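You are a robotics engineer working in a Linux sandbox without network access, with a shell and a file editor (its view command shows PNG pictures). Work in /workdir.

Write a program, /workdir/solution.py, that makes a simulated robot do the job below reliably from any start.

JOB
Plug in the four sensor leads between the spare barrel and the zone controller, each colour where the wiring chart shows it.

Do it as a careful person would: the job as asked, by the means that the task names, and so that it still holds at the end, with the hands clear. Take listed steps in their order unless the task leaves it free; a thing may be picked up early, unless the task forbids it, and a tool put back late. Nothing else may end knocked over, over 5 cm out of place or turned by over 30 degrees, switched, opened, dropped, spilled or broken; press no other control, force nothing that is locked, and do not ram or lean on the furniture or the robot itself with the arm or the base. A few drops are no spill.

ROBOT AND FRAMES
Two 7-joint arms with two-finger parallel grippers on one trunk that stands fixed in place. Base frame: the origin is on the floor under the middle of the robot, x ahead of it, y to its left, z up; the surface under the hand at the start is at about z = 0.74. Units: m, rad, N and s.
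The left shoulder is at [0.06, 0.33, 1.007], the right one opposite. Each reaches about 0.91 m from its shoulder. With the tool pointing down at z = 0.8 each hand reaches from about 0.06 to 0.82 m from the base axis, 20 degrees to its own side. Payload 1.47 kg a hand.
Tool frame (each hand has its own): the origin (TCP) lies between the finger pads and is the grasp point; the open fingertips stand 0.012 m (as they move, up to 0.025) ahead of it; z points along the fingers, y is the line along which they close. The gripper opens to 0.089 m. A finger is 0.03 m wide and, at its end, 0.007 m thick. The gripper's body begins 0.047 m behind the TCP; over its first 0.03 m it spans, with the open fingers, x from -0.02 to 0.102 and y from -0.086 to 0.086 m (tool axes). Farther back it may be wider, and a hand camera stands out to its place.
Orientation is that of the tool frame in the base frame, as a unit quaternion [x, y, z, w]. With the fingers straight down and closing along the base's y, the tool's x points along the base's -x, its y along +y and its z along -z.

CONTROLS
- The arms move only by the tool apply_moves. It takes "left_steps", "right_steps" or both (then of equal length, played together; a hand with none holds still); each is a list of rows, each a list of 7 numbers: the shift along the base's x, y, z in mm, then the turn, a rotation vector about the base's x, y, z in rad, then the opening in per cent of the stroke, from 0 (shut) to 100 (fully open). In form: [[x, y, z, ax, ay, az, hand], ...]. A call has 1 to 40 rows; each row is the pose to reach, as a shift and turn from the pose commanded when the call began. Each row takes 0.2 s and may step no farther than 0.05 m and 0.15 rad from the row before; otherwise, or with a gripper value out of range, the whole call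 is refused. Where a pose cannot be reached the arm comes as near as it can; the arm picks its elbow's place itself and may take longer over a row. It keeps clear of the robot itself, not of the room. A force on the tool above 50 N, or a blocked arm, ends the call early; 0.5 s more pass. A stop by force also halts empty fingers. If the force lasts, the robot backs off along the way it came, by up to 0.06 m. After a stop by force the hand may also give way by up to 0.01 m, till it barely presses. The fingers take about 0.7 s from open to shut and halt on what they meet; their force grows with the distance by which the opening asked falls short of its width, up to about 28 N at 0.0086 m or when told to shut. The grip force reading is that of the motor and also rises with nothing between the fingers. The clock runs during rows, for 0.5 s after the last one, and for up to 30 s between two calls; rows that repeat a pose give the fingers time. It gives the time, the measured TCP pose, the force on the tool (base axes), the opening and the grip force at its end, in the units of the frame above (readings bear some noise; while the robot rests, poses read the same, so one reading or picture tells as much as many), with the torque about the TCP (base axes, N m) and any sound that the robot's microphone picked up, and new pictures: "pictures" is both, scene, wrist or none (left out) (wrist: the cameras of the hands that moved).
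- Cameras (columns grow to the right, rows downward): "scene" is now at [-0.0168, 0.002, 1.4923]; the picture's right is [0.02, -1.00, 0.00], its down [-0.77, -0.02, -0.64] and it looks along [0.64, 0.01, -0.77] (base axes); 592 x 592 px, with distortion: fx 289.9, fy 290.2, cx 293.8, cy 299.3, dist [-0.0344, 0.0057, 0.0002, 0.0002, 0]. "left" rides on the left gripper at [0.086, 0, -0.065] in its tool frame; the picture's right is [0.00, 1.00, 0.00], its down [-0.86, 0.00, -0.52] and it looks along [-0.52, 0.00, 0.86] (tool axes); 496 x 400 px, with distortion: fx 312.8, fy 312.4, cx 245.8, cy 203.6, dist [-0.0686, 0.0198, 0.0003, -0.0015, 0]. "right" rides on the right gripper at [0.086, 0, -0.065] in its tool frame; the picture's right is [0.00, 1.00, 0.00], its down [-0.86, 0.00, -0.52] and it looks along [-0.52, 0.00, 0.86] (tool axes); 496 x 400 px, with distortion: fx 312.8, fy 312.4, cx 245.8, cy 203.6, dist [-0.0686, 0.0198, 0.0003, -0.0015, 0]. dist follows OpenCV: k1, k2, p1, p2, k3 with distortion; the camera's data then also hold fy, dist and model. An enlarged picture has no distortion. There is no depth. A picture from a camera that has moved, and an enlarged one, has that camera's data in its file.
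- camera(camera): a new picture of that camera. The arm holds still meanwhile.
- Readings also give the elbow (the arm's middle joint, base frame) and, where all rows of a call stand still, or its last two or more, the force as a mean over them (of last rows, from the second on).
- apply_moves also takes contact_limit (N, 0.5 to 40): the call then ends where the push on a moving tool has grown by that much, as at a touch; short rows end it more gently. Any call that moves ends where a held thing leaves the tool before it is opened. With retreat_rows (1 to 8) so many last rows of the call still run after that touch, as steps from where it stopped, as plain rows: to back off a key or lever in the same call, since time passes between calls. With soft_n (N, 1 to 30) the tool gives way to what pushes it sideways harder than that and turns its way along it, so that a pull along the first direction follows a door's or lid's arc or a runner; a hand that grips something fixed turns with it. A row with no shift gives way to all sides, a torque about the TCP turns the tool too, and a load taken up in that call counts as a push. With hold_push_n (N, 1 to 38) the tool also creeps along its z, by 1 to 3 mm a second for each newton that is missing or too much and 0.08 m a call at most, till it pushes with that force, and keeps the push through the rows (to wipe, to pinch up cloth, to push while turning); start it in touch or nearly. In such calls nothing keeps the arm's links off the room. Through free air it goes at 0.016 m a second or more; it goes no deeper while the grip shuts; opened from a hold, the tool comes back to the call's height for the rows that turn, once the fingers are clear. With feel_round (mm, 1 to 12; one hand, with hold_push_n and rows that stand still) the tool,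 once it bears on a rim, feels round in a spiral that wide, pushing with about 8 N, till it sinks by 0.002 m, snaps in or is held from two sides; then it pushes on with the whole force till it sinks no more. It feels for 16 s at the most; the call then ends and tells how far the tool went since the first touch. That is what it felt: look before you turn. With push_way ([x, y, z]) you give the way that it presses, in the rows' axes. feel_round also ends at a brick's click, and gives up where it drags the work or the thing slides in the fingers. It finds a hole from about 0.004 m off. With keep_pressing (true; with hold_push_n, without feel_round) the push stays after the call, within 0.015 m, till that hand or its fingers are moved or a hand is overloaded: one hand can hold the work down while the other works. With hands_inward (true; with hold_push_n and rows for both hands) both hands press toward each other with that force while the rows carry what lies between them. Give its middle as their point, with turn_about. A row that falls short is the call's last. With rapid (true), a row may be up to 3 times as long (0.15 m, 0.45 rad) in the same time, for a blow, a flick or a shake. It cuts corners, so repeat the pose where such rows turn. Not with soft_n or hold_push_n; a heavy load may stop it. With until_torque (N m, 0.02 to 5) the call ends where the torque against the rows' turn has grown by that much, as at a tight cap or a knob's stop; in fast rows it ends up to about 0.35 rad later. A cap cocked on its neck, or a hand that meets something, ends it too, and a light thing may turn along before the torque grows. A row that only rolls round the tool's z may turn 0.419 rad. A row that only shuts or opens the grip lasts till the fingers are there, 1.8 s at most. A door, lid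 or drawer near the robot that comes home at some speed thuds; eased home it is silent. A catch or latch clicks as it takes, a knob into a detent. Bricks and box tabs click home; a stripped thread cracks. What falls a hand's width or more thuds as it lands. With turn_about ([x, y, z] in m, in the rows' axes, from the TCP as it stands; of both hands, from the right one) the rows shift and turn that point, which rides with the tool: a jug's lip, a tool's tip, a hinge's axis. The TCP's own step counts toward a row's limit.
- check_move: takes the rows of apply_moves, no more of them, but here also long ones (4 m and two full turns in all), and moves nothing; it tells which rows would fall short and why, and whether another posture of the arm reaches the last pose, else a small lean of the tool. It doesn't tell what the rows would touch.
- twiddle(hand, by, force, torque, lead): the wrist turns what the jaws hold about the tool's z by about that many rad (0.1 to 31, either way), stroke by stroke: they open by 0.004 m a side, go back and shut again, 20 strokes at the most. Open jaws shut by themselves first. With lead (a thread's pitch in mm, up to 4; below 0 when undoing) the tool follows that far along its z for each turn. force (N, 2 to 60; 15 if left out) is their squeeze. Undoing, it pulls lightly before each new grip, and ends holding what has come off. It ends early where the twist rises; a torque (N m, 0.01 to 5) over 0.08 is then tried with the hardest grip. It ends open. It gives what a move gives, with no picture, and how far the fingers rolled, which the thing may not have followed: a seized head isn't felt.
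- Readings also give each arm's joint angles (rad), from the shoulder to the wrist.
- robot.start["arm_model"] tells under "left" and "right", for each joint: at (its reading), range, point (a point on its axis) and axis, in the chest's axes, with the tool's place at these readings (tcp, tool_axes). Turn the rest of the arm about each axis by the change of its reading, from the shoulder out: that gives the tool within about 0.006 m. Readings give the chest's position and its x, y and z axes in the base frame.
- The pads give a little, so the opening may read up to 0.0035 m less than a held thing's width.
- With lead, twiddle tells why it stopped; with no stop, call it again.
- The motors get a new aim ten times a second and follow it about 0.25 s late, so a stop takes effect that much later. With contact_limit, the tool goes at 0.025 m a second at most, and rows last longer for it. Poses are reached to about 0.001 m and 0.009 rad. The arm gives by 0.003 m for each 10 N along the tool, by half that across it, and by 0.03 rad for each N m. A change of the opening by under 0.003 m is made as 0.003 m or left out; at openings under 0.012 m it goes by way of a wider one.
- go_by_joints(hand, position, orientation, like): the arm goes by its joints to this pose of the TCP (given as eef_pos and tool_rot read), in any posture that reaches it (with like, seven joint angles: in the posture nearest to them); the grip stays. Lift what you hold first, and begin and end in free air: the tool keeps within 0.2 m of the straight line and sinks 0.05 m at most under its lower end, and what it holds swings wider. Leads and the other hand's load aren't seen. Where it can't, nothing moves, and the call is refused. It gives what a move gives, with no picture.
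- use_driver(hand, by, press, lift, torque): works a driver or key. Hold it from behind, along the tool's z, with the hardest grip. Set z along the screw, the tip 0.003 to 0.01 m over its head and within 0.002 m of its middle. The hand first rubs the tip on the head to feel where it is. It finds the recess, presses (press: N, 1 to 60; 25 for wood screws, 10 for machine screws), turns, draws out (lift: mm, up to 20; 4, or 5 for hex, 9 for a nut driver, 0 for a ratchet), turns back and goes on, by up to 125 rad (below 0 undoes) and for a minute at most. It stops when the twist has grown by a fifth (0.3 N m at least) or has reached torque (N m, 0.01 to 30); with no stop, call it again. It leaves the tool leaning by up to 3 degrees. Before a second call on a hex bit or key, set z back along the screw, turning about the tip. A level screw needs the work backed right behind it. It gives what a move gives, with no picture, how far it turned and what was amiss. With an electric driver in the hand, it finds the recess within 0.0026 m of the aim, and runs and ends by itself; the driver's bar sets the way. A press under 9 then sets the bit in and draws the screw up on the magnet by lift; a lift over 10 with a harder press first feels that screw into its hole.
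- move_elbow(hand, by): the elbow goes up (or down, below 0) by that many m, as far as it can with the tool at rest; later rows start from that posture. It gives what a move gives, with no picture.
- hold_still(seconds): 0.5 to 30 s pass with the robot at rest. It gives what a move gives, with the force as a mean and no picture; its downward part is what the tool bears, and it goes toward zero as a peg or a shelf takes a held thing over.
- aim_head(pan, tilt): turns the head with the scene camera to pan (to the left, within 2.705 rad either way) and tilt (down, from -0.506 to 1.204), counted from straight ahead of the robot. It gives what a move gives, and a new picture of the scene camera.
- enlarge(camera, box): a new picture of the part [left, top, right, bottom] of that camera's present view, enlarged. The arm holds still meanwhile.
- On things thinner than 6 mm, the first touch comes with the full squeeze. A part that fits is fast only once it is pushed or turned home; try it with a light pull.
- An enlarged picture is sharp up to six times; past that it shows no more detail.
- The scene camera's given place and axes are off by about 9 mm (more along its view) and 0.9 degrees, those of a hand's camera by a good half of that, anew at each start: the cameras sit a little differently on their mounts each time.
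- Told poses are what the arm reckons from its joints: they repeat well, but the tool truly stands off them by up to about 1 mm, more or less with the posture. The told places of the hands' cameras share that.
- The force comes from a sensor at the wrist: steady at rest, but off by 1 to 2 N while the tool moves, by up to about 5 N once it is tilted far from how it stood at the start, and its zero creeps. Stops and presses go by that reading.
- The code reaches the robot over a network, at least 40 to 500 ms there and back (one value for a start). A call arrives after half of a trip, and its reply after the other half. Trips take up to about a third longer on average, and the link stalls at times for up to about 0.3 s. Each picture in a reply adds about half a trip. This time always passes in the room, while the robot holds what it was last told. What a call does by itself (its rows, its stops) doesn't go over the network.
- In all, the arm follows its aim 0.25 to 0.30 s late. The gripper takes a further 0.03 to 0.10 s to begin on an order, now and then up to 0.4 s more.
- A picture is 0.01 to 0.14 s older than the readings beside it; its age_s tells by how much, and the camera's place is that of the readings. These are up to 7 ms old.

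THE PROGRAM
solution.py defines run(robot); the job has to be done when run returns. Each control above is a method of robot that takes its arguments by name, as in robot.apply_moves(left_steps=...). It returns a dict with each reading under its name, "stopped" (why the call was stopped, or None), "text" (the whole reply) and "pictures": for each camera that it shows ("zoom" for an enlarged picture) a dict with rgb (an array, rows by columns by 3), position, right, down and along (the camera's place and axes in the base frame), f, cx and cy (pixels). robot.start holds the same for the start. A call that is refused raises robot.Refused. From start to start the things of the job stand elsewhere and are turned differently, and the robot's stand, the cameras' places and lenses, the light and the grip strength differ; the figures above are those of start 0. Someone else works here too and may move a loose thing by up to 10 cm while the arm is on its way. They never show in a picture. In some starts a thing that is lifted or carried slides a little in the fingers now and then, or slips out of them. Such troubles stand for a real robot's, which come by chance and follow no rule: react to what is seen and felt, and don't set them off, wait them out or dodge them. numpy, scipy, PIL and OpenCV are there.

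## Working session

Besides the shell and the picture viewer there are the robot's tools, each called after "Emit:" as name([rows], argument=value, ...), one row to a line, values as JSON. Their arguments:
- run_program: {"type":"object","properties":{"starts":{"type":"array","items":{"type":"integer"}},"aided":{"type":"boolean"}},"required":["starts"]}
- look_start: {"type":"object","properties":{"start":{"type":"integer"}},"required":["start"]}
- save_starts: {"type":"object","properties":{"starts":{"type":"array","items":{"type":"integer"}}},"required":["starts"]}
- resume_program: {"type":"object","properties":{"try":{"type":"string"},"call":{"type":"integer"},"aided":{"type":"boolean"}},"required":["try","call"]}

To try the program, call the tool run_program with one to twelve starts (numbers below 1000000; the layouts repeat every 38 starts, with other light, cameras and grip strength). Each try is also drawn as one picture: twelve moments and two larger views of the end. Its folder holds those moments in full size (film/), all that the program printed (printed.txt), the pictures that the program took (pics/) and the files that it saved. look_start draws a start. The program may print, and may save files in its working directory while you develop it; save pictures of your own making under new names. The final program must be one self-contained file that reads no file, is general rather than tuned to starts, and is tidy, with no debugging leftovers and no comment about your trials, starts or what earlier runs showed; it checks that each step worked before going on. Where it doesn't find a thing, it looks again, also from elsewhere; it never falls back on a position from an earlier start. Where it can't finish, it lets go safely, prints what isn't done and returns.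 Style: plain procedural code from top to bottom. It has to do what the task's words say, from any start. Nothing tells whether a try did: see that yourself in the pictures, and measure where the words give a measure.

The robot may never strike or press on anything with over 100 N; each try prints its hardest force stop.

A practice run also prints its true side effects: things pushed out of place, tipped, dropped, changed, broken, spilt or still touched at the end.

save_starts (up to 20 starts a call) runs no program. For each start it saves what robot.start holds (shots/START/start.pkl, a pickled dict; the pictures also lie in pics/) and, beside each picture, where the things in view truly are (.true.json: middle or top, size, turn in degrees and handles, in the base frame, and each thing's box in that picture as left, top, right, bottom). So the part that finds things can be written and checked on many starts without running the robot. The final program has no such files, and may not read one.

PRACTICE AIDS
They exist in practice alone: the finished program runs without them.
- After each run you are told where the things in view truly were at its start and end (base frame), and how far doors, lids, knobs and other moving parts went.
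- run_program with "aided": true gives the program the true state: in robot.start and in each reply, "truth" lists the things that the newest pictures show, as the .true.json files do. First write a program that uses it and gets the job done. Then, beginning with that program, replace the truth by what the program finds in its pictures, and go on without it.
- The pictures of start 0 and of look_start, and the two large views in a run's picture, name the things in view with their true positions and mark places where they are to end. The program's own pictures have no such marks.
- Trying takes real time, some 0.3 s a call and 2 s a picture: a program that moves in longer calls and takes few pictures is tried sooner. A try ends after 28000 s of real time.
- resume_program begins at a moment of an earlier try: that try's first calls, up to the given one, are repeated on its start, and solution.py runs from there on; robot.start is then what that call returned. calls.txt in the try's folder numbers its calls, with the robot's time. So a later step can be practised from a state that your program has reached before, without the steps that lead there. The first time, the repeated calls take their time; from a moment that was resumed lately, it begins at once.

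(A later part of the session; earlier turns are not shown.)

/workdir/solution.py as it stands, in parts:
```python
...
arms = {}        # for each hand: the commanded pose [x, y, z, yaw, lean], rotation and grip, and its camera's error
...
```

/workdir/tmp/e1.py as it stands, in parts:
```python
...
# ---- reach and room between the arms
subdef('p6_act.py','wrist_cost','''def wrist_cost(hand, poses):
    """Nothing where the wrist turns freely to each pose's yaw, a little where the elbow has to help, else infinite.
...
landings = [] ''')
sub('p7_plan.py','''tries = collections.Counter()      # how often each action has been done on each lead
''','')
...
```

```bash
cd /workdir; sed -n 831,1243p solution.py
```

```text
        for waypoint in ([*arms[hand]["taken_at"][:2], HOVER_Z], [*front[:2], WAIT_Z], [*front[:2], lift[2]]):
            if not carry(robot, hand, waypoint) and latest["stopped"]:
                return False
    return True


def lay_anew(robot, colour, hand, grasp, lift, top, release):
    """Takes a lead by its cable, up to lift, where the loose ends hang free, and over to top; then draws it down
    to release so that they trail behind. Where it comes to lie on the edge, it is laid again farther in."""
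    if not take(robot, hand, colour, "cable", grasp):
        return
    landings.append((colour, top))
    front = [station["edge"] + 0.09, max(grasp[1], fixtures["controller"][1] - 0.18), grasp[2]]
    free = hoist(robot, hand, lift, front)
    for inset in (0.11, 0.15, 0.15):
        if free:
            carry(robot, hand, top, release[2])
        if latest["stopped"] or not holds(hand, "cable") or arms[hand]["pose"][2] < top[2] - 0.05:
            lay_down(robot, hand, "cable", front)
            return
        start, low = arms[hand]["pose"][:3], np.r_[release[:2], GRIP_Z["cable"] + 0.04]
        move(robot, hand, start + [0.6, 0.6, 0.4] * (low - start), step=0.012)
        move(robot, hand, low, step=0.012)
        lower(robot, hand, release, GRIP_Z["cable"] + 0.003)
        if not on_edge(view_bench(robot)[1], colour, hand):
            break
        top, release = top + [0.035, 0, 0], np.r_[max(release[0], station["edge"] + inset), release[1:]]
    let_go(robot, hand)


def rake(robot, colour, hand, spot):
    """Sets the shut fingers down behind a cable that lies too close to a fixture, and draws it forward."""
    setbacks.append((hand, spot))
    if (move(robot, hand, [*shifted(spot, -0.03)[:2], HOVER_Z], spot[2], 20.0, 0, settle=2) and carry(robot, hand, [*spot[:2], HOVER_Z])
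            and lower(robot, hand, spot, BENCH_Z + 0.0285, 0.005)):
        carry(robot, hand, [*shifted(spot, -0.07)[:2], latest[hand + "_eef_pos"][2] + 0.0007])
    move(robot, hand, [*arms[hand]["pose"][:2] - 0.005 * unit(spot[2])[:2], HOVER_Z], step=0.015)
    move(robot, hand, grip=GAP)


def force_on(hand):
    return np.array(latest[hand + "_contact_force"], float)


def press(robot, hand, touch, way, rest):
    """Pushes the held plug ahead in small steps; gives way to side forces and keeps the hand from tilting, so that the pin doesn't jam.
    Tells whether it snapped in; gives up where the pin bears on the rim or the push gets too hard."""
    aligned, since_snap = arms[hand]["pose"][3:], len(snaps)
    for _ in range(30):
        force, pose = force_on(hand) - rest, measured_pose(hand)
        push, depth = -force @ way, (pose[:3] - touch) @ way
        if since_snap > 2 or push > (11 if depth < 0.006 and not snaps else 27) or depth > 0.0195:
            break
        change = np.r_[0.002 * way + 0.0003 * (force + push * way), np.clip(aligned - pose[3:], -0.5, 0.5)]
        if not move_hands(robot, {hand: arms[hand]["pose"] + change}, settle=2, pushing=True):
            break
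        since_snap += bool(snaps)
    move(robot, hand, latest[hand + "_eef_pos"], *aligned, step=0.005, settle=1, pushing=True)
    return bool(snaps)


def before_socket(colour, hand, back, rise=0.0):
    """Pose of the hand when the pin of its plug is so far before its socket, and so far above it."""
    x, y, heading = shifted(seated_pose(colour, hand), 0.013 - PIN_TIP - back)
    return np.array([x, y, SOCKET_Z[FIXTURES[hand]] + arms[hand]["above_plug"] + rise, heading, LEAN["plug"]])


def bring_to_sockets(robot, colour, hands):
    """Carries the held plugs to just before their sockets. Two hands first part sideways, then finish turning."""
    middle = np.mean([before_socket(colour, hand, 0.11) for hand in hands], 0)
    clear = {hand: np.array([middle[0], middle[1] + 0.15 * SIDE[hand] * (len(hands) - 1), HOVER_Z, *middle[3:]]) for hand in hands}
    legs = [{hand: arms[hand]["pose"] + [0, 1, 0, 0.3, 1] * (clear[hand] - arms[hand]["pose"]) for hand in hands}, clear]
    legs += [{hand: before_socket(colour, hand, back, rise) for hand in hands} for back, rise in ((0.04, 0.03), (0.018, 0.0))]
    return all(carry_plugs(robot, goals) for goals in legs)


def plug_in(robot, colour, hand):
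    """Pushes the held plug home, feeling for the hole if need be. Tells whether it snapped in."""
    pose = before_socket(colour, hand, 0.0)
    touch, way = pose[:3], unit(pose[3])
    pin = PIN_TIP * way - [0, 0, arms[hand]["above_plug"]]
    for radius in (0, 5, 9):
        move(robot, hand, touch - 0.012 * way, *pose[3:], step=0.003, settle=3)
        if not holds(hand, "plug"):
            return False
        rest = force_on(hand)
        snaps.clear()
        move(robot, hand, touch + 0.003 * way, step=0.0015, settle=2, contact_limit=3, pushing=True)
        touch = touch + min((latest[hand + "_eef_pos"] - touch) @ way, 0) * way
        if radius:
            apply_moves(robot, **{hand + "_steps": [[0.0] * 7] * 2}, hold_push_n=9, feel_round=radius, push_way=way.tolist())
            take_readings(hand)
            tilted = (arms[hand]["rotation"] * tool_rotation(*pose[3:]).inv()).apply(pin)
            move(robot, hand, arms[hand]["pose"][:3] + tilted - pin, *pose[3:], settle=2, pushing=True)
        if press(robot, hand, touch, way, rest):
            return True
    move(robot, hand, touch - 0.02 * way, *pose[3:], step=0.003)
    return False


def plug_held(robot, colour, hands, going=True):
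    """Plugs in what the hands hold before the sockets; what doesn't go in is laid back on the bench.
    A plug that left the fingers as it snapped in doesn't count yet, so that it is pressed again."""
    for hand in hands:
        going = going and plug_in(robot, colour, hand)
        if going:
            if holds(hand, "plug"):
                plugged.add((colour, hand))
            let_go(robot, hand)
        else:
            x, y, _, yaw, _ = arms[hand]["pose"]
            lay_down(robot, hand, "plug", [fixtures["controller"][0] - 0.17, y, yaw])


def connect(robot, colour, grasps):
    """Takes a lead's loose plugs, one in each hand, and plugs them in."""
    first, *rest = grasps
    tries[first, colour] += 1
    if not take(robot, first, colour, "plug", grasps[first]):
        return
    for second in rest:
        if not take(robot, second, colour, "plug", grasps[second]):
            park(robot, [second])
            lay_down(robot, first, "plug", arms[first]["taken_at"])
            return
    plug_held(robot, colour, grasps, bring_to_sockets(robot, colour, grasps))


def press_again(robot, colour, hand):
    """Grips a plug that stands in its socket but isn't known to be home.
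    If it holds against a light pull it is pressed home, else it is plugged in afresh."""
    arms[hand].update(grip=GAP, above_plug=GRIP_Z["plug"] - PLUG_Z)
    pose = before_socket(colour, hand, -0.008)
    if move_hands(robot, {hand: pose + [0, 0, 0.08, 0, 0]}) and carry(robot, hand, pose[:3]):
        move(robot, hand, grip=0)
    if holds(hand, "plug") and not move(robot, hand, pose[:3] - 0.008 * unit(pose[3]), step=0.0004, contact_limit=7):
        move(robot, hand, pose[:3] + 0.012 * unit(pose[3]), step=0.0005, contact_limit=22)
        plugged.add((colour, hand))
        let_go(robot, hand)
    else:
        plug_held(robot, colour, [hand], holds(hand, "plug"))
# ---------------------------------------------------------------- deciding what to do next
# Costs are in metres of travel, or what is taken to be as bad. A plan is (cost, action, its arguments).

CABLE_LENGTH = 0.50
NO_PLAN = (np.inf, None, ())
MOST_STEPS = 24
STANDS_OUT = {"red": (1, -1, 0), "yellow": (0.5, 0.5, -1), "green": (-1, 1, 0), "white": (0.2, 0.15, 0.15)}   # weights of R, G, B


def in_socket(view, colour, hand):
    """Whether a plug of this colour stands out from its socket in the head camera's picture."""
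    points = patch((-12, -9, -6), (-11, -3, 0, 3, 11)) + [0, 0, SOCKET_Z[FIXTURES[hand]] - PLUG_Z]
    pixels = project(view, place(points, grid(seated_pose(colour, hand), (0, 0.012, 0), (1, 0.001, 1))))
    shades = sample(np.log(view["rgb"] + 10.0) @ STANDS_OUT[colour], pixels).reshape(-1, 3, 5).mean(1)
    return (shades[:, 1:4].min(1) - shades[:, [0, 4]].max(1)).max() > 0.25


def survey(robot):
    """Takes the hands out of the way, maps the bench with the head camera and sees which sockets hold a plug.
    A plug that has come out again no longer counts as plugged in."""
    park(robot)
    views, bench = view_bench(robot)
    standing = {(colour, hand) for colour in COLOURS for hand in SIDE if in_socket(views[hand], colour, hand)}
    for colour, hand in plugged - standing:
        if len(loose_plugs(bench, colour)) > len(loose_ends(colour)):
            plugged.remove((colour, hand))
    return bench, standing


def by_plug(bench, colour, hand):
    """A cost for the cells where the hand would meet this plug in its socket."""
    pose = seated_pose(colour, hand)
    return np.clip(15 * (0.065 - off_line(bench["points"], pose, shifted(pose, -0.05))), 0, 0.4)


def with_spans(bench):
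    """The map with a cost for the cells that plugged leads hang over, and a higher one where the hand would meet their plugs."""
    behind = [np.maximum.accumulate(bench[colour] > 0.4, 0) for colour in COLOURS if not loose_ends(colour)]
    return dict(bench, span=0.1 * blur(np.any([0 * bench["taken"]] + behind, 0), 6.0) + sum(by_plug(bench, *end) for end in plugged))


def once_plugged(bench, colour):
    """The map as it will be when this lead is plugged in."""
    left, right = [seated_pose(colour, hand) for hand in SIDE]
    x, y, _ = np.moveaxis(bench["points"], -1, 0)
    span = (x > left[0] - 0.09 - (CABLE_LENGTH - distance(left, right)) / 2) & (y < left[1] + 0.015) & (y > right[1] - 0.015)
    span = np.maximum(bench["span"], 0.8 * blur(span, 10.0)) + sum(by_plug(bench, colour, hand) for hand in loose_ends(colour))
    return with_taken({**bench, colour: 0 * bench[colour], "span": span})


def grasp_cost(bench, hand, part, poses):
    cost = 4 * np.maximum(hindrance(bench, hand, part, poses, 0.003) - 0.01, 0) + wrist_cost(hand, poses)
    cost = cost + layer_at(bench, bench["span"], patch((0,), (0,)), poses)
    for tried_hand, tried in setbacks:
        cost = cost + 0.05 * (tried_hand == hand) * (distance(tried, poses) < 0.02) * (abs(tried[2] - poses[..., 2]) < 30)
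        cost = cost + (part == "cable") * 2 * np.maximum(0.05 - distance(tried, poses), 0)
    return cost


def loop_cost(left, right):
    """A cost if the cable ends in a loop when the hands turn its plugs from these poses toward the sockets."""
    chord = bearing(left, right)
    turning = wrap(chord - left[..., 2] - 180) + wrap(right[..., 2] - chord)
    return 0.6 * (abs(turning + left[..., 2] - right[..., 2] - 180) > 180)


def plan_connecting(bench, colour, plugs):
    """The best way to take each loose plug of a lead with the hand that plugs it in."""
    hands, plans = loose_ends(colour), [NO_PLAN]
    for chosen in itertools.permutations(shifted(plugs, -GRIP_BACK), len(hands)):
        for turns in itertools.product((-720, -360, 0, 360, 720), repeat=len(hands)):
            grasps = {hand: grasp + [0, 0, turn] for hand, grasp, turn in zip(hands, chosen, turns)}
            cost = (sum(3 * grasp_cost(bench, hand, "plug", grasp) for hand, grasp in grasps.items())
                    + loop_cost(*[grasps.get(hand, seated_pose(colour, hand)) for hand in SIDE]))
            for first, *rest in itertools.permutations(hands) if cost < np.inf else ():
                waiting = sum(waiting_spot(first, grasps[first], hand, PARKED[hand], above(grasps[hand], "plug"))[0] for hand in rest)
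                plans.append((cost + waiting + 0.1 * tries[first, colour], connect, (colour, {first: grasps[first], **grasps})))
    return min(plans, key=lambda plan: plan[0])


def room_map(bench, colour):
    """For each cell, how far it is to the nearest thing other than this lead."""
    own = cv2.dilate(np.uint8(bench[colour] > 0.25), disc(7)) > 0
    taken = np.uint8((bench["taken"] > 0) & ~own | bench["other"])
    return cv2.distanceTransform(1 - cv2.morphologyEx(taken, cv2.MORPH_OPEN, disc(3)), cv2.DIST_L2, 3) * CELL


def landing_cost(bench, room, colour, hand, spots):
    """What speaks against a plug coming to lie at each of these poses, for this hand to take."""
    clear = sample(room, cells(bench, place(patch((-150, -110, -70, -35, -10, 15), (0,)), spots)))
    inside = spots[:, 0] - station["edge"]
    if colour in PALE:
        inside = np.minimum(inside, station["end"] + 0.025 - spots[:, 1])
    return np.where(inside > 0.065, 1.5 * np.maximum(0.11 - inside, 0) + sample(bench["span"], cells(bench, spots))
                    + 6 * np.maximum(0.045 - clear[:, 3:].min(-1), 0) + 1.5 * np.maximum(0.015 - clear[:, :3], 0).sum(-1)
                    + 6 * np.maximum(0.025 - leeway(hand, shifted(spots, -GRIP_BACK)), 0), np.inf)


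def plan_release(bench, room, colour, hand, grasp, trail, ends, margin):
    """The best place to lay down a lead that hangs from a grasp: (cost, top, release).
    Its loose plugs trail at this angle from the hand's yaw, and land at ends, each so far along the trail and left of it.
    The margin is what it needs besides, to the bench's edge and to the fixtures."""
    hanging = max(along for along, _ in ends)
    height, face = min(hanging + 0.11, 0.38), fixtures["controller"][0]
    releases = grid(grasp, (0.33, 0.45, 140), (0.015, 0.015, 10)) + [0, 0, trail]
    tops = shifted(releases, hanging + 0.06)
    able = ((releases[:, 0] > station["edge"] + 0.03 + margin) & (tops[:, 0] > station["edge"] + 0.09) & (tops[:, 0] < face - 0.06)
            & (releases[:, 1] > fixtures["controller"][1] - 0.18) & (releases[:, 1] < station["end"] + 0.04)
            & (reach_left(hand, tops, BENCH_Z + height) > 0))
    for anchor in [seated_pose(colour, other) for other in SIDE if (colour, other) in plugged]:
        able &= np.maximum(distance(anchor, releases), np.hypot(distance(anchor, tops), height - 0.05)) < CABLE_LENGTH - hanging
    able[able] = leeway(hand, releases[able] - [0, 0, trail]) > 0.01
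    if not able.any():
        return np.inf, None, None
    spots = [shifted(shifted(releases[able], along) + [0, 0, 90], aside) - [0, 0, 90] for along, aside in ends]
    releases, tops = releases[able] - [0, 0, trail], tops[able] - [0, 0, trail]
    cost = (0.15 * distance(grasp, releases) + abs(releases[:, 2] - grasp[2]) / 1500
            + wrist_cost(hand, releases) + wrist_cost(hand, tops) + 4 * np.maximum(0.03 - sample(room, cells(bench, releases)), 0)
            + 3 * np.maximum(releases[:, 0] + 0.055 + margin - face, 0)
            + sum(0.15 * (distance(top, tops) < 0.04) for laid, top in landings if laid == colour))
    if len(ends) == 2:
        facing = abs(wrap(spots[0][:, 2:] - fixtures["controller"][2])) < 45
        for taker, pair in zip(SIDE, (spots, spots[::-1])):
            taken = np.where(facing, *pair)
            taken[:, 2:] = np.where(facing, wrap(taken[:, 2:]), taken[:, 2:] % (360 * SIDE[taker]))
            cost += landing_cost(bench, room, colour, taker, taken)
            cost += sum(np.minimum(wrist_cost(taker, taken + [0, 0, off]), 0.1) for off in (-25, 0, 25))
    else:
        taker = loose_ends(colour)[0]
        cost += (2 * landing_cost(bench, room, colour, taker, spots[0])
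                 + np.maximum(abs(wrap(spots[0][:, 2] - fixtures["controller"][2] - 40 * SIDE[taker])) - 30, 0) / 300)
    best = cost.argmin()
    return cost[best], np.r_[tops[best, :2], BENCH_Z + height], releases[best]


def plan_laying(bench, colour, plugs, cable):
    """The best way to lift a lead by its cable and lay it so that its loose plugs can be taken; failing a good grasp, to rake it out.
    A loose lead is lifted by its middle, one with an end plugged in close behind its other plug."""
    anchors = np.array([seated_pose(colour, hand) for hand in SIDE if (colour, hand) in plugged]).reshape(-1, 3)
    if len(cable) < 5:
        return NO_PLAN
    plugs = plugs[distance(plugs[:, None], cable).min(1) < 0.1]
    if len(plugs) + len(anchors) == 2:
        lengths = trace(cable, shifted(plugs, -CORD_BACK))
    elif len(anchors):
        lengths = CABLE_LENGTH - trace(cable, shifted(anchors, -CORD_BACK))
    elif len(plugs):
        lengths = distance(plugs, cable) - 0.015
    else:
        lengths = CABLE_LENGTH / 2 - distance(np.median(cable, 0), cable)
    amiss = abs(lengths - (0.03 if len(anchors) else CABLE_LENGTH / 2))
    unsuited = np.where(lengths > 0.02, amiss + 3 * np.maximum(amiss - 0.04, 0), np.inf)
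    room, grasps, plans, least = room_map(bench, colour), astride(cable), [NO_PLAN], np.inf
    for hand, flip in itertools.product(SIDE, range(-540, 541, 180)):
        costs = unsuited + grasp_cost(bench, hand, "cable", grasps + [0, 0, flip])
        if costs.min() > 1.5:
            continue
        grasp, length, least = grasps[costs.argmin()] + [0, 0, flip], min(lengths[costs.argmin()], 0.35), min(least, costs.min())
        near = distance(grasp, cable) < 0.08
        to_plug = np.sign(np.sum(in_frame(cable[near], grasp)[0] * (length - lengths[near])) + 1e-9)
        if len(anchors):
            trail, ends = 90 - 90 * to_plug, [(length + CORD_BACK, 0)]
        else:
            side = np.sign(in_frame(cable[near].mean(0), grasp)[1] + 1e-9)
            longer = side * to_plug * (CABLE_LENGTH / 2 - length)
            trail, ends = 90 * side, [(min(0.24 + way * longer, 0.28), 0.042 * way - 0.45 * longer) for way in (1, -1)]
        balanced = len(anchors) or (len(plugs) == 2 and abs(length - CABLE_LENGTH / 2) < 0.04)
        cost, top, release = plan_release(bench, room, colour, hand, grasp, trail, ends, 0.0 if balanced else 0.06)
        x, y = 0.6 * grasp[:2] + 0.4 * np.mean(plugs if len(plugs) else cable, 0)[:2]
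        x = np.clip(x, station["edge"] + 0.1, fixtures["controller"][0] - 0.12)
        if cost < np.inf and reach_left(hand, np.array([x, y, grasp[2]]), top[2] + 0.03) > 0:
            lift = np.array([x, y, top[2] + 0.03])
            plans.append((0.25 + costs.min() + cost, lay_anew, (colour, hand, grasp, top if len(anchors) else lift, top, release)))
    if least > 0.15:
        plans.append(plan_raking(bench, colour, cable, unsuited, min(least, 0.5)))
    return min(plans, key=lambda plan: plan[0] + 0.2 * tries[plan[1], colour])


def plan_raking(bench, colour, cable, unsuited, gain):
    """The best place to get a finger behind a cable that runs along the foot of a fixture."""
    plans = [NO_PLAN]
    for hand, fixture in FIXTURES.items():
        pose = fixtures[fixture]
        ahead, left = in_frame(cable, pose)
        spots = shifted(cable * [1, 1, 0] + [0, 0, pose[2]], np.minimum(0.018, -0.026 - ahead))
        span = sample(bench["span"], cells(bench, spots))
        able = ((ahead > -0.075) & (ahead < -0.035) & (abs(left) < HALF_WIDTH[fixture] + 0.08) & (span < 0.35)
                & (abs(wrap(2 * (cable[:, 2] - pose[2]))) > 100))
        if able.any():
            cost = (0.3 * unsuited + 6 * np.maximum(ahead + 0.043, 0) + 8 * span
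                    + layer_at(bench, bench["taken"], patch((-6, -3, 0), (-6, 0, 6)), spots)
                    + sum(0.1 * (distance(tried, spots) < 0.02) for _, tried in setbacks))[able]
            plans.append((0.85 - 0.5 * gain + cost.min(), rake, (colour, hand, spots[able][cost.argmin()])))
    return min(plans, key=lambda plan: plan[0])


def plan_for(bench, colour, plugs, cable, buried):
    """The best thing to bring a lead on: plugging it in, laying it anew or raking it out. What has been tried before costs more."""
    cost, action, arguments = plan_connecting(bench, colour, plugs)
    plans = [(cost + 0.8 * bool(buried) + 0.2 * tries[action, colour], action, arguments)]
    if plans[0][0] > 0.3:
        cost, action, arguments = plan_laying(bench, colour, plugs, cable)
        plans.append((cost + 0.06 * buried + 0.2 * tries[action, colour], action, arguments))
    return min(plans, key=lambda plan: plan[0])


def next_plan(bench, standing):
    """The best thing to do next, counting what it costs the other leads once this one hangs over the bench instead of lying on it."""
    for colour, hand in sorted(standing - plugged):
        if tries[press_again, colour] < 2:
            return 0.0, press_again, (colour, hand)
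    bench, colours = with_spans(bench), [colour for colour in COLOURS if loose_ends(colour)]
    plugs = {colour: loose_plugs(bench, colour)[:len(loose_ends(colour))] for colour in colours}
    cables = {colour: find_cable(bench, colour) for colour in colours}
    on_top = {(upper, lower): crossings(bench, upper, lower) for upper, lower in itertools.permutations(colours, 2)}

    def plan_with(bench, colour, gone):
        buried = sum(on_top[upper, colour] for upper in colours if upper not in (colour, gone))
        return plan_for(bench, colour, plugs[colour], cables[colour], buried)

    plans = [NO_PLAN]
    for colour in colours:
        cost, action, arguments = plan_with(bench, colour, None)
        if cost < np.inf:
            later = once_plugged(bench, colour)
            cost += sum(min(plan_with(later, other, colour)[0], 2.5) for other in colours if other != colour)
            plans.append((cost + 0.4 * len(loose_ends(colour)), action, arguments))
    return min(plans, key=lambda plan: plan[0])


def free_hands(robot):
    """Lays down whatever the hands still hold, and parks them."""
    for hand in SIDE:
        take_readings(hand)
        for part in WIDTHS:
            if holds(hand, part):
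                lay_down(robot, hand, part, arms[hand]["taken_at"])
    park(robot)


def run(robot):
    latest.update(robot.start)
    head["error"] = np.zeros(6)
    for hand in SIDE:
        arms[hand] = {"pose": np.zeros(5), "grip": 100, "error": np.zeros(6)}
        take_readings(hand)
    if not find_station(robot):
        print("Not done: the barrel, the controller or the wiring chart wasn't found; no lead is plugged in.")
        return
    lookouts = list(LOOKOUTS)
    for step in range(MOST_STEPS + 1):
        bench, standing = survey(robot)
        missing = [end for end in itertools.product(COLOURS, SIDE) if end not in plugged & standing]
        _, action, arguments = next_plan(bench, standing)
        if not missing or step == MOST_STEPS or not (action or lookouts):
            break
        if action is None:
            pan, tilt = lookouts.pop()
            head["wide"] = corrected(robot.aim_head(pan=pan, tilt=tilt)["pictures"]["scene"], head["error"])
            continue
        tries[action, arguments[0]] += 1
        try:
            action(robot, *arguments)
        except robot.Refused:
            free_hands(robot)
    for colour, hand in missing:
        fixture = FIXTURES[hand]
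        socket = SOCKETS[fixture][station["wiring"][colour][fixture]]
        print(f"Not done: the {colour} lead isn't plugged into socket {socket} of the {fixture}.")
```

```bash
cd /workdir/src; python3 - <<'E'
s=open('p6_act.py').read()
assert s.count('x, y, _, yaw, _ = arms[hand]["pose"]')==1
s=s.replace('x, y, _, yaw, _ = arms[hand]["pose"]','_, y, _, yaw, _ = arms[hand]["pose"]')
open('p6_act.py','w').write(s.rstrip('\n')+'\n\n\n')
s=open('p7_plan.py').read()
open('p7_plan.py','w').write(s.rstrip('\n')+'\n')
E
cp ../solution.py ../tmp/solution_044.py; cat p?_*.py > ../solution.py; cd ..; diff tmp/solution_044.py solution.py; python3 -c "import ast;ast.parse(open('solution.py').read());print('ok')"; python3 -m pyflakes solution.py 2>&1 | head; sha1sum solution.py
python3 -c "
old=[1001, 2417, 3333, 5120, 7789, 10234, 24680, 55555, 90210, 314159, 500003, 987654]
print(sorted(n%38 for n in old))
import random
r=random.Random(45); used={n%38 for n in old}; out=[]
while len(out)<12:
    n=r.randrange(1000,1000000)
    if n%38 not in used: used.add(n%38); out.append(n)
print(out,[n%38 for n in out])"
```

```text
941c941
<             x, y, _, yaw, _ = arms[hand]["pose"]
---
>             _, y, _, yaw, _ = arms[hand]["pose"]
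971a972,973
> 
> 
1241,1242d1242
< 
< 
ok
python3.13: No module named pyflakes
8587cb11ad7bbeea0ab15be2158b6663be141a47  solution.py
[12, 13, 13, 18, 23, 27, 28, 34, 36, 37, 37, 37]
[438980, 512734, 271176, 86856, 23642, 76847, 508779, 12572, 327147, 681844, 142569, 285777] [4, 0, 8, 26, 6, 11, 35, 32, 5, 10, 31, 17]
```

Emit:
run_program(starts=[438980,512734,271176,86856,23642,76847,508779,12572,327147,681844,142569,285777], aided=false)

```text
start 438980: the program ran to its end; ended at 828 s after 309 calls; force stops 0; side effects: none; picture: runs/045_start438980/film.png
truly, at the start (base frame, m): red sensor lead middle [0.507, 0.225, 0.744]; red sensor plug middle [0.424, 0.099, 0.746], turned -21.0 degrees; red sensor plug middle [0.465, 0.083, 0.747], turned -171.0 degrees; yellow sensor lead middle [0.456, -0.248, 0.743]; yellow sensor plug middle [0.386, -0.116, 0.746], turned -164.0 degrees; yellow sensor plug middle [0.428, -0.101, 0.746], turned -165.0 degrees; green sensor lead middle [0.5, 0.215, 0.744]; green sensor plug middle [0.566, 0.082, 0.746], turned -146.0 degrees; green sensor plug middle [0.602, 0.107, 0.746], turned -146.0 degrees; white sensor lead middle [0.573, -0.213, 0.743]; white sensor plug middle [0.525, -0.072, 0.746], turned 180.0 degrees; white sensor plug middle [0.568, -0.064, 0.746], turned 27.0 degrees; red scrap tray middle [0.475, -0.432, 0.755], turned -90.0 degrees
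truly, at the end (base frame, m): red sensor lead middle [0.583, 0.085, 0.776]; red sensor plug middle [0.648, 0.292, 0.802], turned 84.0 degrees; red sensor plug middle [0.648, -0.118, 0.778], turned 89.0 degrees; yellow sensor lead middle [0.534, 0.08, 0.772]; yellow sensor plug middle [0.648, -0.06, 0.778], turned -90.0 degrees; yellow sensor plug middle [0.648, 0.226, 0.802], turned 88.0 degrees; green sensor lead middle [0.576, -0.035, 0.761]; green sensor plug middle [0.648, 0.16, 0.802], turned -108.0 degrees; green sensor plug middle [0.648, -0.234, 0.778], turned 90.0 degrees; white sensor lead middle [0.537, -0.038, 0.764]; white sensor plug middle [0.648, -0.176, 0.778], turned -88.0 degrees; white sensor plug middle [0.648, 0.094, 0.802], turned 89.0 degrees; brass die middle [0.51, -0.617, 0.848], turned -90.0 degrees; red scrap tray middle [0.475, -0.432, 0.755], turned -90.0 degrees; knurled die nut middle [0.51, -0.617, 0.811], turned -90.0 degrees; red tape gun middle [0.539, 0.662, 0.769], turned 5.0 degrees

start 512734: the program ran to its end; ended at 874 s after 355 calls; force stops 0; side effects: none; picture: runs/045_start512734/film.png
truly, at the start (base frame, m): red sensor lead middle [0.45, 0.225, 0.743]; red sensor plug middle [0.425, 0.077, 0.746], turned 120.0 degrees; red sensor plug middle [0.469, 0.076, 0.746], turned 176.0 degrees; yellow sensor lead middle [0.432, -0.174, 0.743]; yellow sensor plug middle [0.428, -0.025, 0.746], turned 169.0 degrees; yellow sensor plug middle [0.472, -0.03, 0.746], turned 168.0 degrees; green sensor lead middle [0.64, 0.283, 0.743]; green sensor plug middle [0.595, 0.148, 0.746], turned 117.0 degrees; green sensor plug middle [0.635, 0.131, 0.746], turned 68.0 degrees; white sensor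 lead middle [0.569, -0.123, 0.743]; white sensor plug middle [0.512, 0.015, 0.746], turned -177.0 degrees; white sensor plug middle [0.555, 0.026, 0.746], turned 30.0 degrees; red scrap tray middle [0.475, -0.432, 0.755], turned -90.0 degrees
truly, at the end (base frame, m): red sensor lead middle [0.576, 0.089, 0.763]; red sensor plug middle [0.648, 0.292, 0.802], turned -90.0 degrees; red sensor plug middle [0.648, -0.117, 0.778], turned -95.0 degrees; yellow sensor lead middle [0.546, 0.086, 0.763]; yellow sensor plug middle [0.648, -0.06, 0.778], turned -89.0 degrees; yellow sensor plug middle [0.648, 0.226, 0.802], turned -83.0 degrees; green sensor lead middle [0.565, -0.038, 0.768]; green sensor plug middle [0.648, 0.16, 0.802], turned -92.0 degrees; green sensor plug middle [0.647, -0.234, 0.778], turned -97.0 degrees; white sensor lead middle [0.535, -0.039, 0.765]; white sensor plug middle [0.647, -0.176, 0.778], turned -84.0 degrees; white sensor plug middle [0.648, 0.094, 0.802], turned 89.0 degrees; brass die middle [0.51, -0.617, 0.848], turned -90.0 degrees; red scrap tray middle [0.475, -0.432, 0.755], turned -90.0 degrees; knurled die nut middle [0.51, -0.617, 0.811], turned -90.0 degrees; red tape gun middle [0.539, 0.662, 0.769], turned 5.0 degrees

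start 271176: the program ran to its end; ended at 790 s after 339 calls; force stops 0; side effects: none; picture: runs/045_start271176/film.png
truly, at the start (base frame, m): red sensor lead middle [0.318, 0.309, 0.744]; red sensor plug middle [0.32, 0.159, 0.746], turned -171.0 degrees; red sensor plug middle [0.364, 0.168, 0.746], turned -165.0 degrees; yellow sensor lead middle [0.347, -0.171, 0.744]; yellow sensor plug middle [0.286, -0.032, 0.746], turned 16.0 degrees; yellow sensor plug middle [0.329, -0.026, 0.746], turned 16.0 degrees; green sensor lead middle [0.39, 0.301, 0.743]; green sensor plug middle [0.455, 0.166, 0.746], turned 37.0 degrees; green sensor plug middle [0.491, 0.191, 0.746], turned 115.0 degrees; white sensor lead middle [0.416, -0.111, 0.744]; white sensor plug middle [0.42, 0.037, 0.746], turned 172.0 degrees; white sensor plug middle [0.464, 0.031, 0.746], turned 167.0 degrees; red scrap tray middle [0.375, -0.382, 0.755], turned -90.0 degrees
truly, at the end (base frame, m): red sensor lead middle [0.481, 0.141, 0.761]; red sensor plug middle [0.548, 0.342, 0.802], turned -91.0 degrees; red sensor plug middle [0.548, -0.068, 0.778], turned -91.0 degrees; yellow sensor lead middle [0.432, 0.133, 0.775]; yellow sensor plug middle [0.548, 0.276, 0.802], turned -91.0 degrees; yellow sensor plug middle [0.548, -0.01, 0.778], turned 91.0 degrees; green sensor lead middle [0.462, 0.015, 0.769]; green sensor plug middle [0.548, 0.21, 0.802], turned -92.0 degrees; green sensor plug middle [0.548, -0.184, 0.778], turned 91.0 degrees; white sensor lead middle [0.467, 0.011, 0.761]; white sensor plug middle [0.548, -0.126, 0.778], turned -88.0 degrees; white sensor plug middle [0.548, 0.144, 0.802], turned 89.0 degrees; brass die middle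 [0.41, -0.567, 0.848], turned -90.0 degrees; knurled die nut middle [0.41, -0.567, 0.811], turned -90.0 degrees; red scrap tray middle [0.375, -0.382, 0.755], turned -90.0 degrees; die head leaflet middle [0.599, -0.607, 0.873], turned -90.0 degrees

start 86856: the program ran to its end; ended at 723 s after 291 calls; force stops 0; side effects: none; picture: runs/045_start86856/film.png
truly, at the start (base frame, m): red sensor lead middle [0.247, 0.206, 0.739]; red sensor plug middle [0.287, 0.061, 0.746], turned -155.0 degrees; red sensor plug middle [0.326, 0.08, 0.746], turned -155.0 degrees; yellow sensor lead middle [0.353, -0.233, 0.743]; yellow sensor plug middle [0.316, -0.089, 0.746], turned -178.0 degrees; yellow sensor plug middle [0.36, -0.084, 0.746], turned -178.0 degrees; green sensor lead middle [0.5, 0.148, 0.743]; green sensor plug middle [0.502, -0.001, 0.746], turned 177.0 degrees; green sensor plug middle [0.546, 0.006, 0.746], turned 31.0 degrees; white sensor lead middle [0.494, -0.24, 0.743]; white sensor plug middle [0.437, -0.102, 0.746], turned -177.0 degrees; white sensor plug middle [0.48, -0.091, 0.746], turned 30.0 degrees; red scrap tray middle [0.375, -0.482, 0.755], turned -90.0 degrees
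truly, at the end (base frame, m): red sensor lead middle [0.468, 0.038, 0.761]; red sensor plug middle [0.548, 0.242, 0.802], turned -90.0 degrees; red sensor plug middle [0.548, -0.168, 0.778], turned -90.0 degrees; yellow sensor lead middle [0.432, 0.026, 0.77]; yellow sensor plug middle [0.548, -0.11, 0.778], turned -90.0 degrees; yellow sensor plug middle [0.548, 0.176, 0.802], turned 82.0 degrees; green sensor lead middle [0.474, -0.085, 0.769]; green sensor plug middle [0.548, 0.11, 0.802], turned -90.0 degrees; green sensor plug middle [0.548, -0.283, 0.778], turned 97.0 degrees; white sensor lead middle [0.46, -0.092, 0.759]; white sensor plug middle [0.548, -0.226, 0.778], turned -83.0 degrees; white sensor plug middle [0.548, 0.044, 0.802], turned 89.0 degrees; red scrap tray middle [0.375, -0.482, 0.755], turned -90.0 degrees; brass die middle [0.41, -0.667, 0.848], turned -90.0 degrees; knurled die nut middle [0.41, -0.667, 0.811], turned -90.0 degrees; red tape gun middle [0.439, 0.612, 0.769], turned 5.0 degrees

start 23642: the program ran to its end; ended at 902 s after 379 calls; force stops 0; side effects: none; picture: runs/045_start23642/film.png
truly, at the start (base frame, m): red sensor lead middle [0.398, 0.398, 0.743]; red sensor plug middle [0.344, 0.259, 0.746], turned 19.0 degrees; red sensor plug middle [0.372, 0.253, 0.746], turned 168.0 degrees; yellow sensor lead middle [0.351, -0.173, 0.743]; yellow sensor plug middle [0.336, -0.032, 0.746], turned -178.0 degrees; yellow sensor plug middle [0.38, -0.028, 0.746], turned -178.0 degrees; green sensor lead middle [0.464, 0.298, 0.743]; green sensor plug middle [0.481, 0.151, 0.746], turned 28.0 degrees; green sensor plug middle [0.524, 0.16, 0.746], turned 67.0 degrees; white sensor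 lead middle [0.337, -0.03, 0.743]; white sensor plug middle [0.399, 0.106, 0.746], turned 122.0 degrees; white sensor plug middle [0.436, 0.082, 0.746], turned 1.0 degrees
truly, at the end (base frame, m): red sensor lead middle [0.479, 0.189, 0.763]; red sensor plug middle [0.548, 0.392, 0.802], turned -92.0 degrees; red sensor plug middle [0.548, -0.017, 0.778], turned -153.0 degrees; yellow sensor lead middle [0.45, 0.189, 0.761]; yellow sensor plug middle [0.548, 0.04, 0.778], turned 59.0 degrees; yellow sensor plug middle [0.548, 0.326, 0.802], turned 90.0 degrees; green sensor lead middle [0.475, 0.064, 0.763]; green sensor plug middle [0.548, 0.26, 0.802], turned -95.0 degrees; green sensor plug middle [0.548, -0.133, 0.778], turned 91.0 degrees; white sensor lead middle [0.43, 0.055, 0.77]; white sensor plug middle [0.548, -0.076, 0.778], turned -89.0 degrees; white sensor plug middle [0.548, 0.194, 0.802], turned 85.0 degrees; brass die middle [0.41, -0.517, 0.848], turned -90.0 degrees; knurled die nut middle [0.41, -0.517, 0.811], turned -90.0 degrees; red scrap tray middle [0.375, -0.332, 0.755], turned -90.0 degrees; die head leaflet middle [0.599, -0.557, 0.873], turned -90.0 degrees

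start 76847: the program ran to its end; ended at 705 s after 327 calls; force stops 0; side effects: none; picture: runs/045_start76847/film.png
truly, at the start (base frame, m): red sensor lead middle [0.312, 0.24, 0.743]; red sensor plug middle [0.303, 0.091, 0.746], turned 126.0 degrees; red sensor plug middle [0.347, 0.095, 0.746], turned -178.0 degrees; yellow sensor lead middle [0.377, -0.267, 0.743]; yellow sensor plug middle [0.283, -0.151, 0.746], turned -153.0 degrees; yellow sensor plug middle [0.321, -0.129, 0.746], turned -154.0 degrees; green sensor lead middle [0.496, 0.169, 0.743]; green sensor plug middle [0.401, 0.054, 0.746], turned 136.0 degrees; green sensor plug middle [0.438, 0.031, 0.746], turned -10.0 degrees; white sensor lead middle [0.534, -0.143, 0.743]; white sensor plug middle [0.506, -0.02, 0.746], turned -151.0 degrees; white sensor plug middle [0.541, 0.006, 0.746], turned 47.0 degrees
truly, at the end (base frame, m): red sensor lead middle [0.479, 0.04, 0.762]; red sensor plug middle [0.548, 0.242, 0.802], turned -91.0 degrees; red sensor plug middle [0.548, -0.167, 0.778], turned -92.0 degrees; yellow sensor lead middle [0.445, 0.031, 0.765]; yellow sensor plug middle [0.548, -0.11, 0.778], turned -89.0 degrees; yellow sensor plug middle [0.548, 0.176, 0.802], turned -84.0 degrees; green sensor lead middle [0.479, -0.086, 0.763]; green sensor plug middle [0.548, 0.11, 0.802], turned -100.0 degrees; green sensor plug middle [0.548, -0.284, 0.778], turned 91.0 degrees; white sensor lead middle [0.443, -0.055, 0.761]; white sensor plug middle [0.548, -0.226, 0.778], turned -91.0 degrees; white sensor plug middle [0.548, 0.044, 0.802], turned 73.0 degrees; red scrap tray middle [0.375, -0.482, 0.755], turned -90.0 degrees; brass die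 middle [0.41, -0.667, 0.848], turned -90.0 degrees; knurled die nut middle [0.41, -0.667, 0.811], turned -90.0 degrees; red tape gun middle [0.439, 0.612, 0.769], turned 5.0 degrees

start 508779: the program ran to its end; ended at 847 s after 332 calls; force stops 0; side effects: none; picture: runs/045_start508779/film.png
truly, at the start (base frame, m): red sensor lead middle [0.268, 0.212, 0.742]; red sensor plug middle [0.302, 0.066, 0.746], turned -159.0 degrees; red sensor plug middle [0.343, 0.083, 0.746], turned -159.0 degrees; yellow sensor lead middle [0.355, -0.274, 0.743]; yellow sensor plug middle [0.331, -0.128, 0.746], turned -5.0 degrees; yellow sensor plug middle [0.375, -0.125, 0.746], turned 4.0 degrees; green sensor lead middle [0.503, 0.201, 0.743]; green sensor plug middle [0.476, 0.055, 0.746], turned 166.0 degrees; green sensor plug middle [0.52, 0.053, 0.746], turned 19.0 degrees; white sensor lead middle [0.399, -0.283, 0.745]; white sensor plug middle [0.462, -0.147, 0.746], turned 149.0 degrees; white sensor plug middle [0.498, -0.172, 0.746], turned 147.0 degrees; red scrap tray middle [0.375, -0.482, 0.755], turned -90.0 degrees
truly, at the end (base frame, m): red sensor lead middle [0.478, 0.04, 0.762]; red sensor plug middle [0.548, 0.242, 0.802], turned -91.0 degrees; red sensor plug middle [0.548, -0.168, 0.778], turned -91.0 degrees; yellow sensor lead middle [0.441, 0.028, 0.762]; yellow sensor plug middle [0.548, -0.11, 0.778], turned -89.0 degrees; yellow sensor plug middle [0.548, 0.176, 0.802], turned 82.0 degrees; green sensor lead middle [0.466, -0.085, 0.767]; green sensor plug middle [0.548, 0.11, 0.802], turned -93.0 degrees; green sensor plug middle [0.548, -0.283, 0.778], turned 91.0 degrees; white sensor lead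 middle [0.451, -0.1, 0.766]; white sensor plug middle [0.548, -0.226, 0.778], turned -89.0 degrees; white sensor plug middle [0.548, 0.044, 0.802], turned 63.0 degrees; red scrap tray middle [0.375, -0.482, 0.755], turned -90.0 degrees; brass die middle [0.41, -0.667, 0.848], turned -90.0 degrees; knurled die nut middle [0.41, -0.667, 0.811], turned -90.0 degrees; red tape gun middle [0.439, 0.612, 0.769], turned 5.0 degrees

start 12572: the program ran to its end; ended at 1477 s after 538 calls; force stops 0; side effects: none; picture: runs/045_start12572/film.png
truly, at the start (base frame, m): red sensor lead middle [0.365, 0.272, 0.742]; red sensor plug middle [0.405, 0.128, 0.746], turned -156.0 degrees; red sensor plug middle [0.445, 0.146, 0.746], turned -156.0 degrees; yellow sensor lead middle [0.471, -0.196, 0.743]; yellow sensor plug middle [0.427, -0.054, 0.746], turned -174.0 degrees; yellow sensor plug middle [0.47, -0.047, 0.746], turned -175.0 degrees; green sensor lead middle [0.515, 0.238, 0.743]; green sensor plug middle [0.555, 0.094, 0.746], turned -168.0 degrees; green sensor plug middle [0.595, 0.112, 0.746], turned 45.0 degrees; white sensor lead middle [0.552, -0.252, 0.743]; white sensor plug middle [0.545, -0.103, 0.746], turned 152.0 degrees; white sensor plug middle [0.589, -0.107, 0.746], turned 26.0 degrees; red scrap tray middle [0.475, -0.432, 0.755], turned -90.0 degrees
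truly, at the end (base frame, m): red sensor lead middle [0.577, 0.09, 0.763]; red sensor plug middle [0.648, 0.292, 0.802], turned -90.0 degrees; red sensor plug middle [0.648, -0.117, 0.778], turned -92.0 degrees; yellow sensor lead middle [0.549, 0.068, 0.77]; yellow sensor plug middle [0.648, -0.06, 0.778], turned 91.0 degrees; yellow sensor plug middle [0.648, 0.226, 0.802], turned 90.0 degrees; green sensor lead middle [0.575, -0.034, 0.763]; green sensor plug middle [0.648, 0.16, 0.802], turned -90.0 degrees; green sensor plug middle [0.648, -0.233, 0.778], turned 97.0 degrees; white sensor lead middle [0.536, -0.024, 0.76]; white sensor plug middle [0.648, -0.176, 0.778], turned -88.0 degrees; white sensor plug middle [0.648, 0.094, 0.802], turned 89.0 degrees; brass die middle [0.51, -0.617, 0.848], turned -90.0 degrees; red scrap tray middle [0.475, -0.432, 0.755], turned -90.0 degrees; knurled die nut middle [0.51, -0.617, 0.811], turned -90.0 degrees; red tape gun middle [0.539, 0.662, 0.769], turned 5.0 degrees

start 327147: the program ran to its end; ended at 842 s after 395 calls; force stops 0; side effects: none; picture: runs/045_start327147/film.png
truly, at the start (base frame, m): red sensor lead middle [0.371, 0.204, 0.743]; red sensor plug middle [0.378, 0.055, 0.746], turned 151.0 degrees; red sensor plug middle [0.421, 0.063, 0.746], turned -172.0 degrees; yellow sensor lead middle [0.381, -0.192, 0.743]; yellow sensor plug middle [0.392, -0.043, 0.746], turned 164.0 degrees; yellow sensor plug middle [0.435, -0.053, 0.746], turned 163.0 degrees; green sensor lead middle [0.601, 0.259, 0.743]; green sensor plug middle [0.534, 0.125, 0.746], turned 150.0 degrees; green sensor plug middle [0.576, 0.112, 0.746], turned 4.0 degrees; white sensor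 lead middle [0.578, -0.175, 0.743]; white sensor plug middle [0.609, -0.029, 0.746], turned 149.0 degrees; white sensor plug middle [0.65, -0.044, 0.746], turned -4.0 degrees
truly, at the end (base frame, m): red sensor lead middle [0.559, 0.085, 0.777]; red sensor plug middle [0.648, 0.292, 0.802], turned -95.0 degrees; red sensor plug middle [0.648, -0.117, 0.778], turned -94.0 degrees; yellow sensor lead middle [0.553, 0.082, 0.76]; yellow sensor plug middle [0.648, -0.06, 0.778], turned -89.0 degrees; yellow sensor plug middle [0.648, 0.226, 0.802], turned -57.0 degrees; green sensor lead middle [0.549, -0.033, 0.771]; green sensor plug middle [0.648, 0.16, 0.802], turned -91.0 degrees; green sensor plug middle [0.648, -0.234, 0.778], turned 91.0 degrees; white sensor lead middle [0.539, -0.051, 0.759]; white sensor plug middle [0.648, -0.176, 0.778], turned -87.0 degrees; white sensor plug middle [0.648, 0.094, 0.802], turned 89.0 degrees; brass die middle [0.51, -0.617, 0.848], turned -90.0 degrees; red scrap tray middle [0.475, -0.432, 0.755], turned -90.0 degrees; knurled die nut middle [0.51, -0.617, 0.811], turned -90.0 degrees; red tape gun middle [0.539, 0.662, 0.769], turned 5.0 degrees

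start 681844: the program ran to its end; ended at 644 s after 304 calls; force stops 0; side effects: none; picture: runs/045_start681844/film.png
truly, at the start (base frame, m): red sensor lead middle [0.349, 0.196, 0.74]; red sensor plug middle [0.368, 0.048, 0.746], turned -163.0 degrees; red sensor plug middle [0.41, 0.061, 0.746], turned -163.0 degrees; yellow sensor lead middle [0.409, -0.195, 0.743]; yellow sensor plug middle [0.391, -0.047, 0.746], turned 175.0 degrees; yellow sensor plug middle [0.435, -0.048, 0.746], turned 174.0 degrees; green sensor lead middle [0.588, 0.221, 0.743]; green sensor plug middle [0.491, 0.107, 0.746], turned 136.0 degrees; green sensor plug middle [0.529, 0.084, 0.746], turned -10.0 degrees; white sensor lead middle [0.614, -0.262, 0.743]; white sensor plug middle [0.567, -0.128, 0.746], turned -164.0 degrees; white sensor plug middle [0.607, -0.11, 0.746], turned 34.0 degrees; red scrap tray middle [0.475, -0.432, 0.755], turned -90.0 degrees
truly, at the end (base frame, m): red sensor lead middle [0.571, 0.091, 0.77]; red sensor plug middle [0.648, 0.292, 0.802], turned -90.0 degrees; red sensor plug middle [0.648, -0.117, 0.778], turned -91.0 degrees; yellow sensor lead middle [0.562, 0.08, 0.759]; yellow sensor plug middle [0.648, -0.06, 0.778], turned -89.0 degrees; yellow sensor plug middle [0.648, 0.226, 0.802], turned -66.0 degrees; green sensor lead middle [0.577, -0.036, 0.765]; green sensor plug middle [0.648, 0.16, 0.802], turned -97.0 degrees; green sensor plug middle [0.648, -0.233, 0.778], turned 90.0 degrees; white sensor lead middle [0.547, -0.025, 0.76]; white sensor plug middle [0.648, -0.176, 0.778], turned -81.0 degrees; white sensor plug middle [0.648, 0.094, 0.801], turned 80.0 degrees; brass die middle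 [0.51, -0.617, 0.848], turned -90.0 degrees; red scrap tray middle [0.475, -0.432, 0.755], turned -90.0 degrees; knurled die nut middle [0.51, -0.617, 0.811], turned -90.0 degrees; red tape gun middle [0.539, 0.662, 0.769], turned 5.0 degrees

start 142569: the program ran to its end; ended at 699 s after 314 calls; force stops 0; side effects: none; picture: runs/045_start142569/film.png
truly, at the start (base frame, m): red sensor lead middle [0.394, 0.278, 0.743]; red sensor plug middle [0.342, 0.138, 0.746], turned 109.0 degrees; red sensor plug middle [0.385, 0.129, 0.746], turned 165.0 degrees; yellow sensor lead middle [0.395, -0.253, 0.743]; yellow sensor plug middle [0.383, -0.104, 0.746], turned 172.0 degrees; yellow sensor plug middle [0.427, -0.107, 0.746], turned 171.0 degrees; green sensor lead middle [0.585, 0.27, 0.743]; green sensor plug middle [0.534, 0.129, 0.746], turned 157.0 degrees; green sensor plug middle [0.578, 0.121, 0.746], turned 10.0 degrees; white sensor lead middle [0.524, -0.128, 0.743]; white sensor plug middle [0.428, -0.014, 0.746], turned -159.0 degrees; white sensor plug middle [0.466, 0.009, 0.746], turned 48.0 degrees
truly, at the end (base frame, m): red sensor lead middle [0.529, 0.089, 0.761]; red sensor plug middle [0.598, 0.292, 0.802], turned -91.0 degrees; red sensor plug middle [0.598, -0.117, 0.778], turned -95.0 degrees; yellow sensor lead middle [0.485, 0.076, 0.766]; yellow sensor plug middle [0.598, -0.06, 0.778], turned -90.0 degrees; yellow sensor plug middle [0.598, 0.226, 0.802], turned -68.0 degrees; green sensor lead middle [0.51, -0.036, 0.766]; green sensor plug middle [0.598, 0.16, 0.802], turned -97.0 degrees; green sensor plug middle [0.598, -0.234, 0.778], turned 96.0 degrees; white sensor lead middle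 [0.517, -0.041, 0.761]; white sensor plug middle [0.598, -0.176, 0.778], turned 74.0 degrees; white sensor plug middle [0.598, 0.094, 0.802], turned 89.0 degrees; brass die middle [0.46, -0.617, 0.848], turned -90.0 degrees; knurled die nut middle [0.46, -0.617, 0.811], turned -90.0 degrees; red scrap tray middle [0.425, -0.432, 0.755], turned -90.0 degrees; red tape gun middle [0.489, 0.662, 0.769], turned 5.0 degrees

start 285777: the program ran to its end; ended at 952 s after 416 calls; force stops 0; side effects: none; picture: runs/045_start285777/film.png
truly, at the start (base frame, m): red sensor lead middle [0.329, 0.261, 0.743]; red sensor plug middle [0.257, 0.127, 0.746], turned 120.0 degrees; red sensor plug middle [0.299, 0.117, 0.747], turned 169.0 degrees; yellow sensor lead middle [0.27, -0.261, 0.743]; yellow sensor plug middle [0.23, -0.116, 0.747], turned -114.0 degrees; yellow sensor plug middle [0.275, -0.112, 0.747], turned -110.0 degrees; green sensor lead middle [0.335, 0.269, 0.745]; green sensor plug middle [0.376, 0.126, 0.746], turned -155.0 degrees; green sensor plug middle [0.415, 0.143, 0.746], turned -160.0 degrees; white sensor lead middle [0.302, -0.089, 0.743]; white sensor plug middle [0.359, 0.048, 0.746], turned -18.0 degrees; white sensor plug middle [0.397, 0.025, 0.746], turned 26.0 degrees; red scrap tray middle [0.325, -0.432, 0.755], turned -90.0 degrees; empty spool middle [0.798, -0.268, 0.963], turned 93.0 degrees
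truly, at the end (base frame, m): red sensor lead middle [0.426, 0.087, 0.761]; red sensor plug middle [0.498, 0.292, 0.802], turned -91.0 degrees; red sensor plug middle [0.498, -0.117, 0.778], turned -99.0 degrees; yellow sensor lead middle [0.398, 0.088, 0.761]; yellow sensor plug middle [0.498, -0.06, 0.778], turned 88.0 degrees; yellow sensor plug middle [0.498, 0.226, 0.802], turned 86.0 degrees; green sensor lead middle [0.432, -0.036, 0.765]; green sensor plug middle [0.498, 0.16, 0.802], turned -93.0 degrees; green sensor plug middle [0.498, -0.233, 0.778], turned 90.0 degrees; white sensor lead middle [0.398, -0.033, 0.764]; white sensor plug middle [0.498, -0.176, 0.778], turned -89.0 degrees; white sensor plug middle [0.498, 0.095, 0.802], turned 42.0 degrees; brass die middle [0.36, -0.617, 0.848], turned -90.0 degrees; knurled die nut middle [0.36, -0.617, 0.811], turned -90.0 degrees; red scrap tray middle [0.325, -0.432, 0.755], turned -90.0 degrees; red tape gun middle [0.389, 0.662, 0.769], turned 5.0 degrees
```

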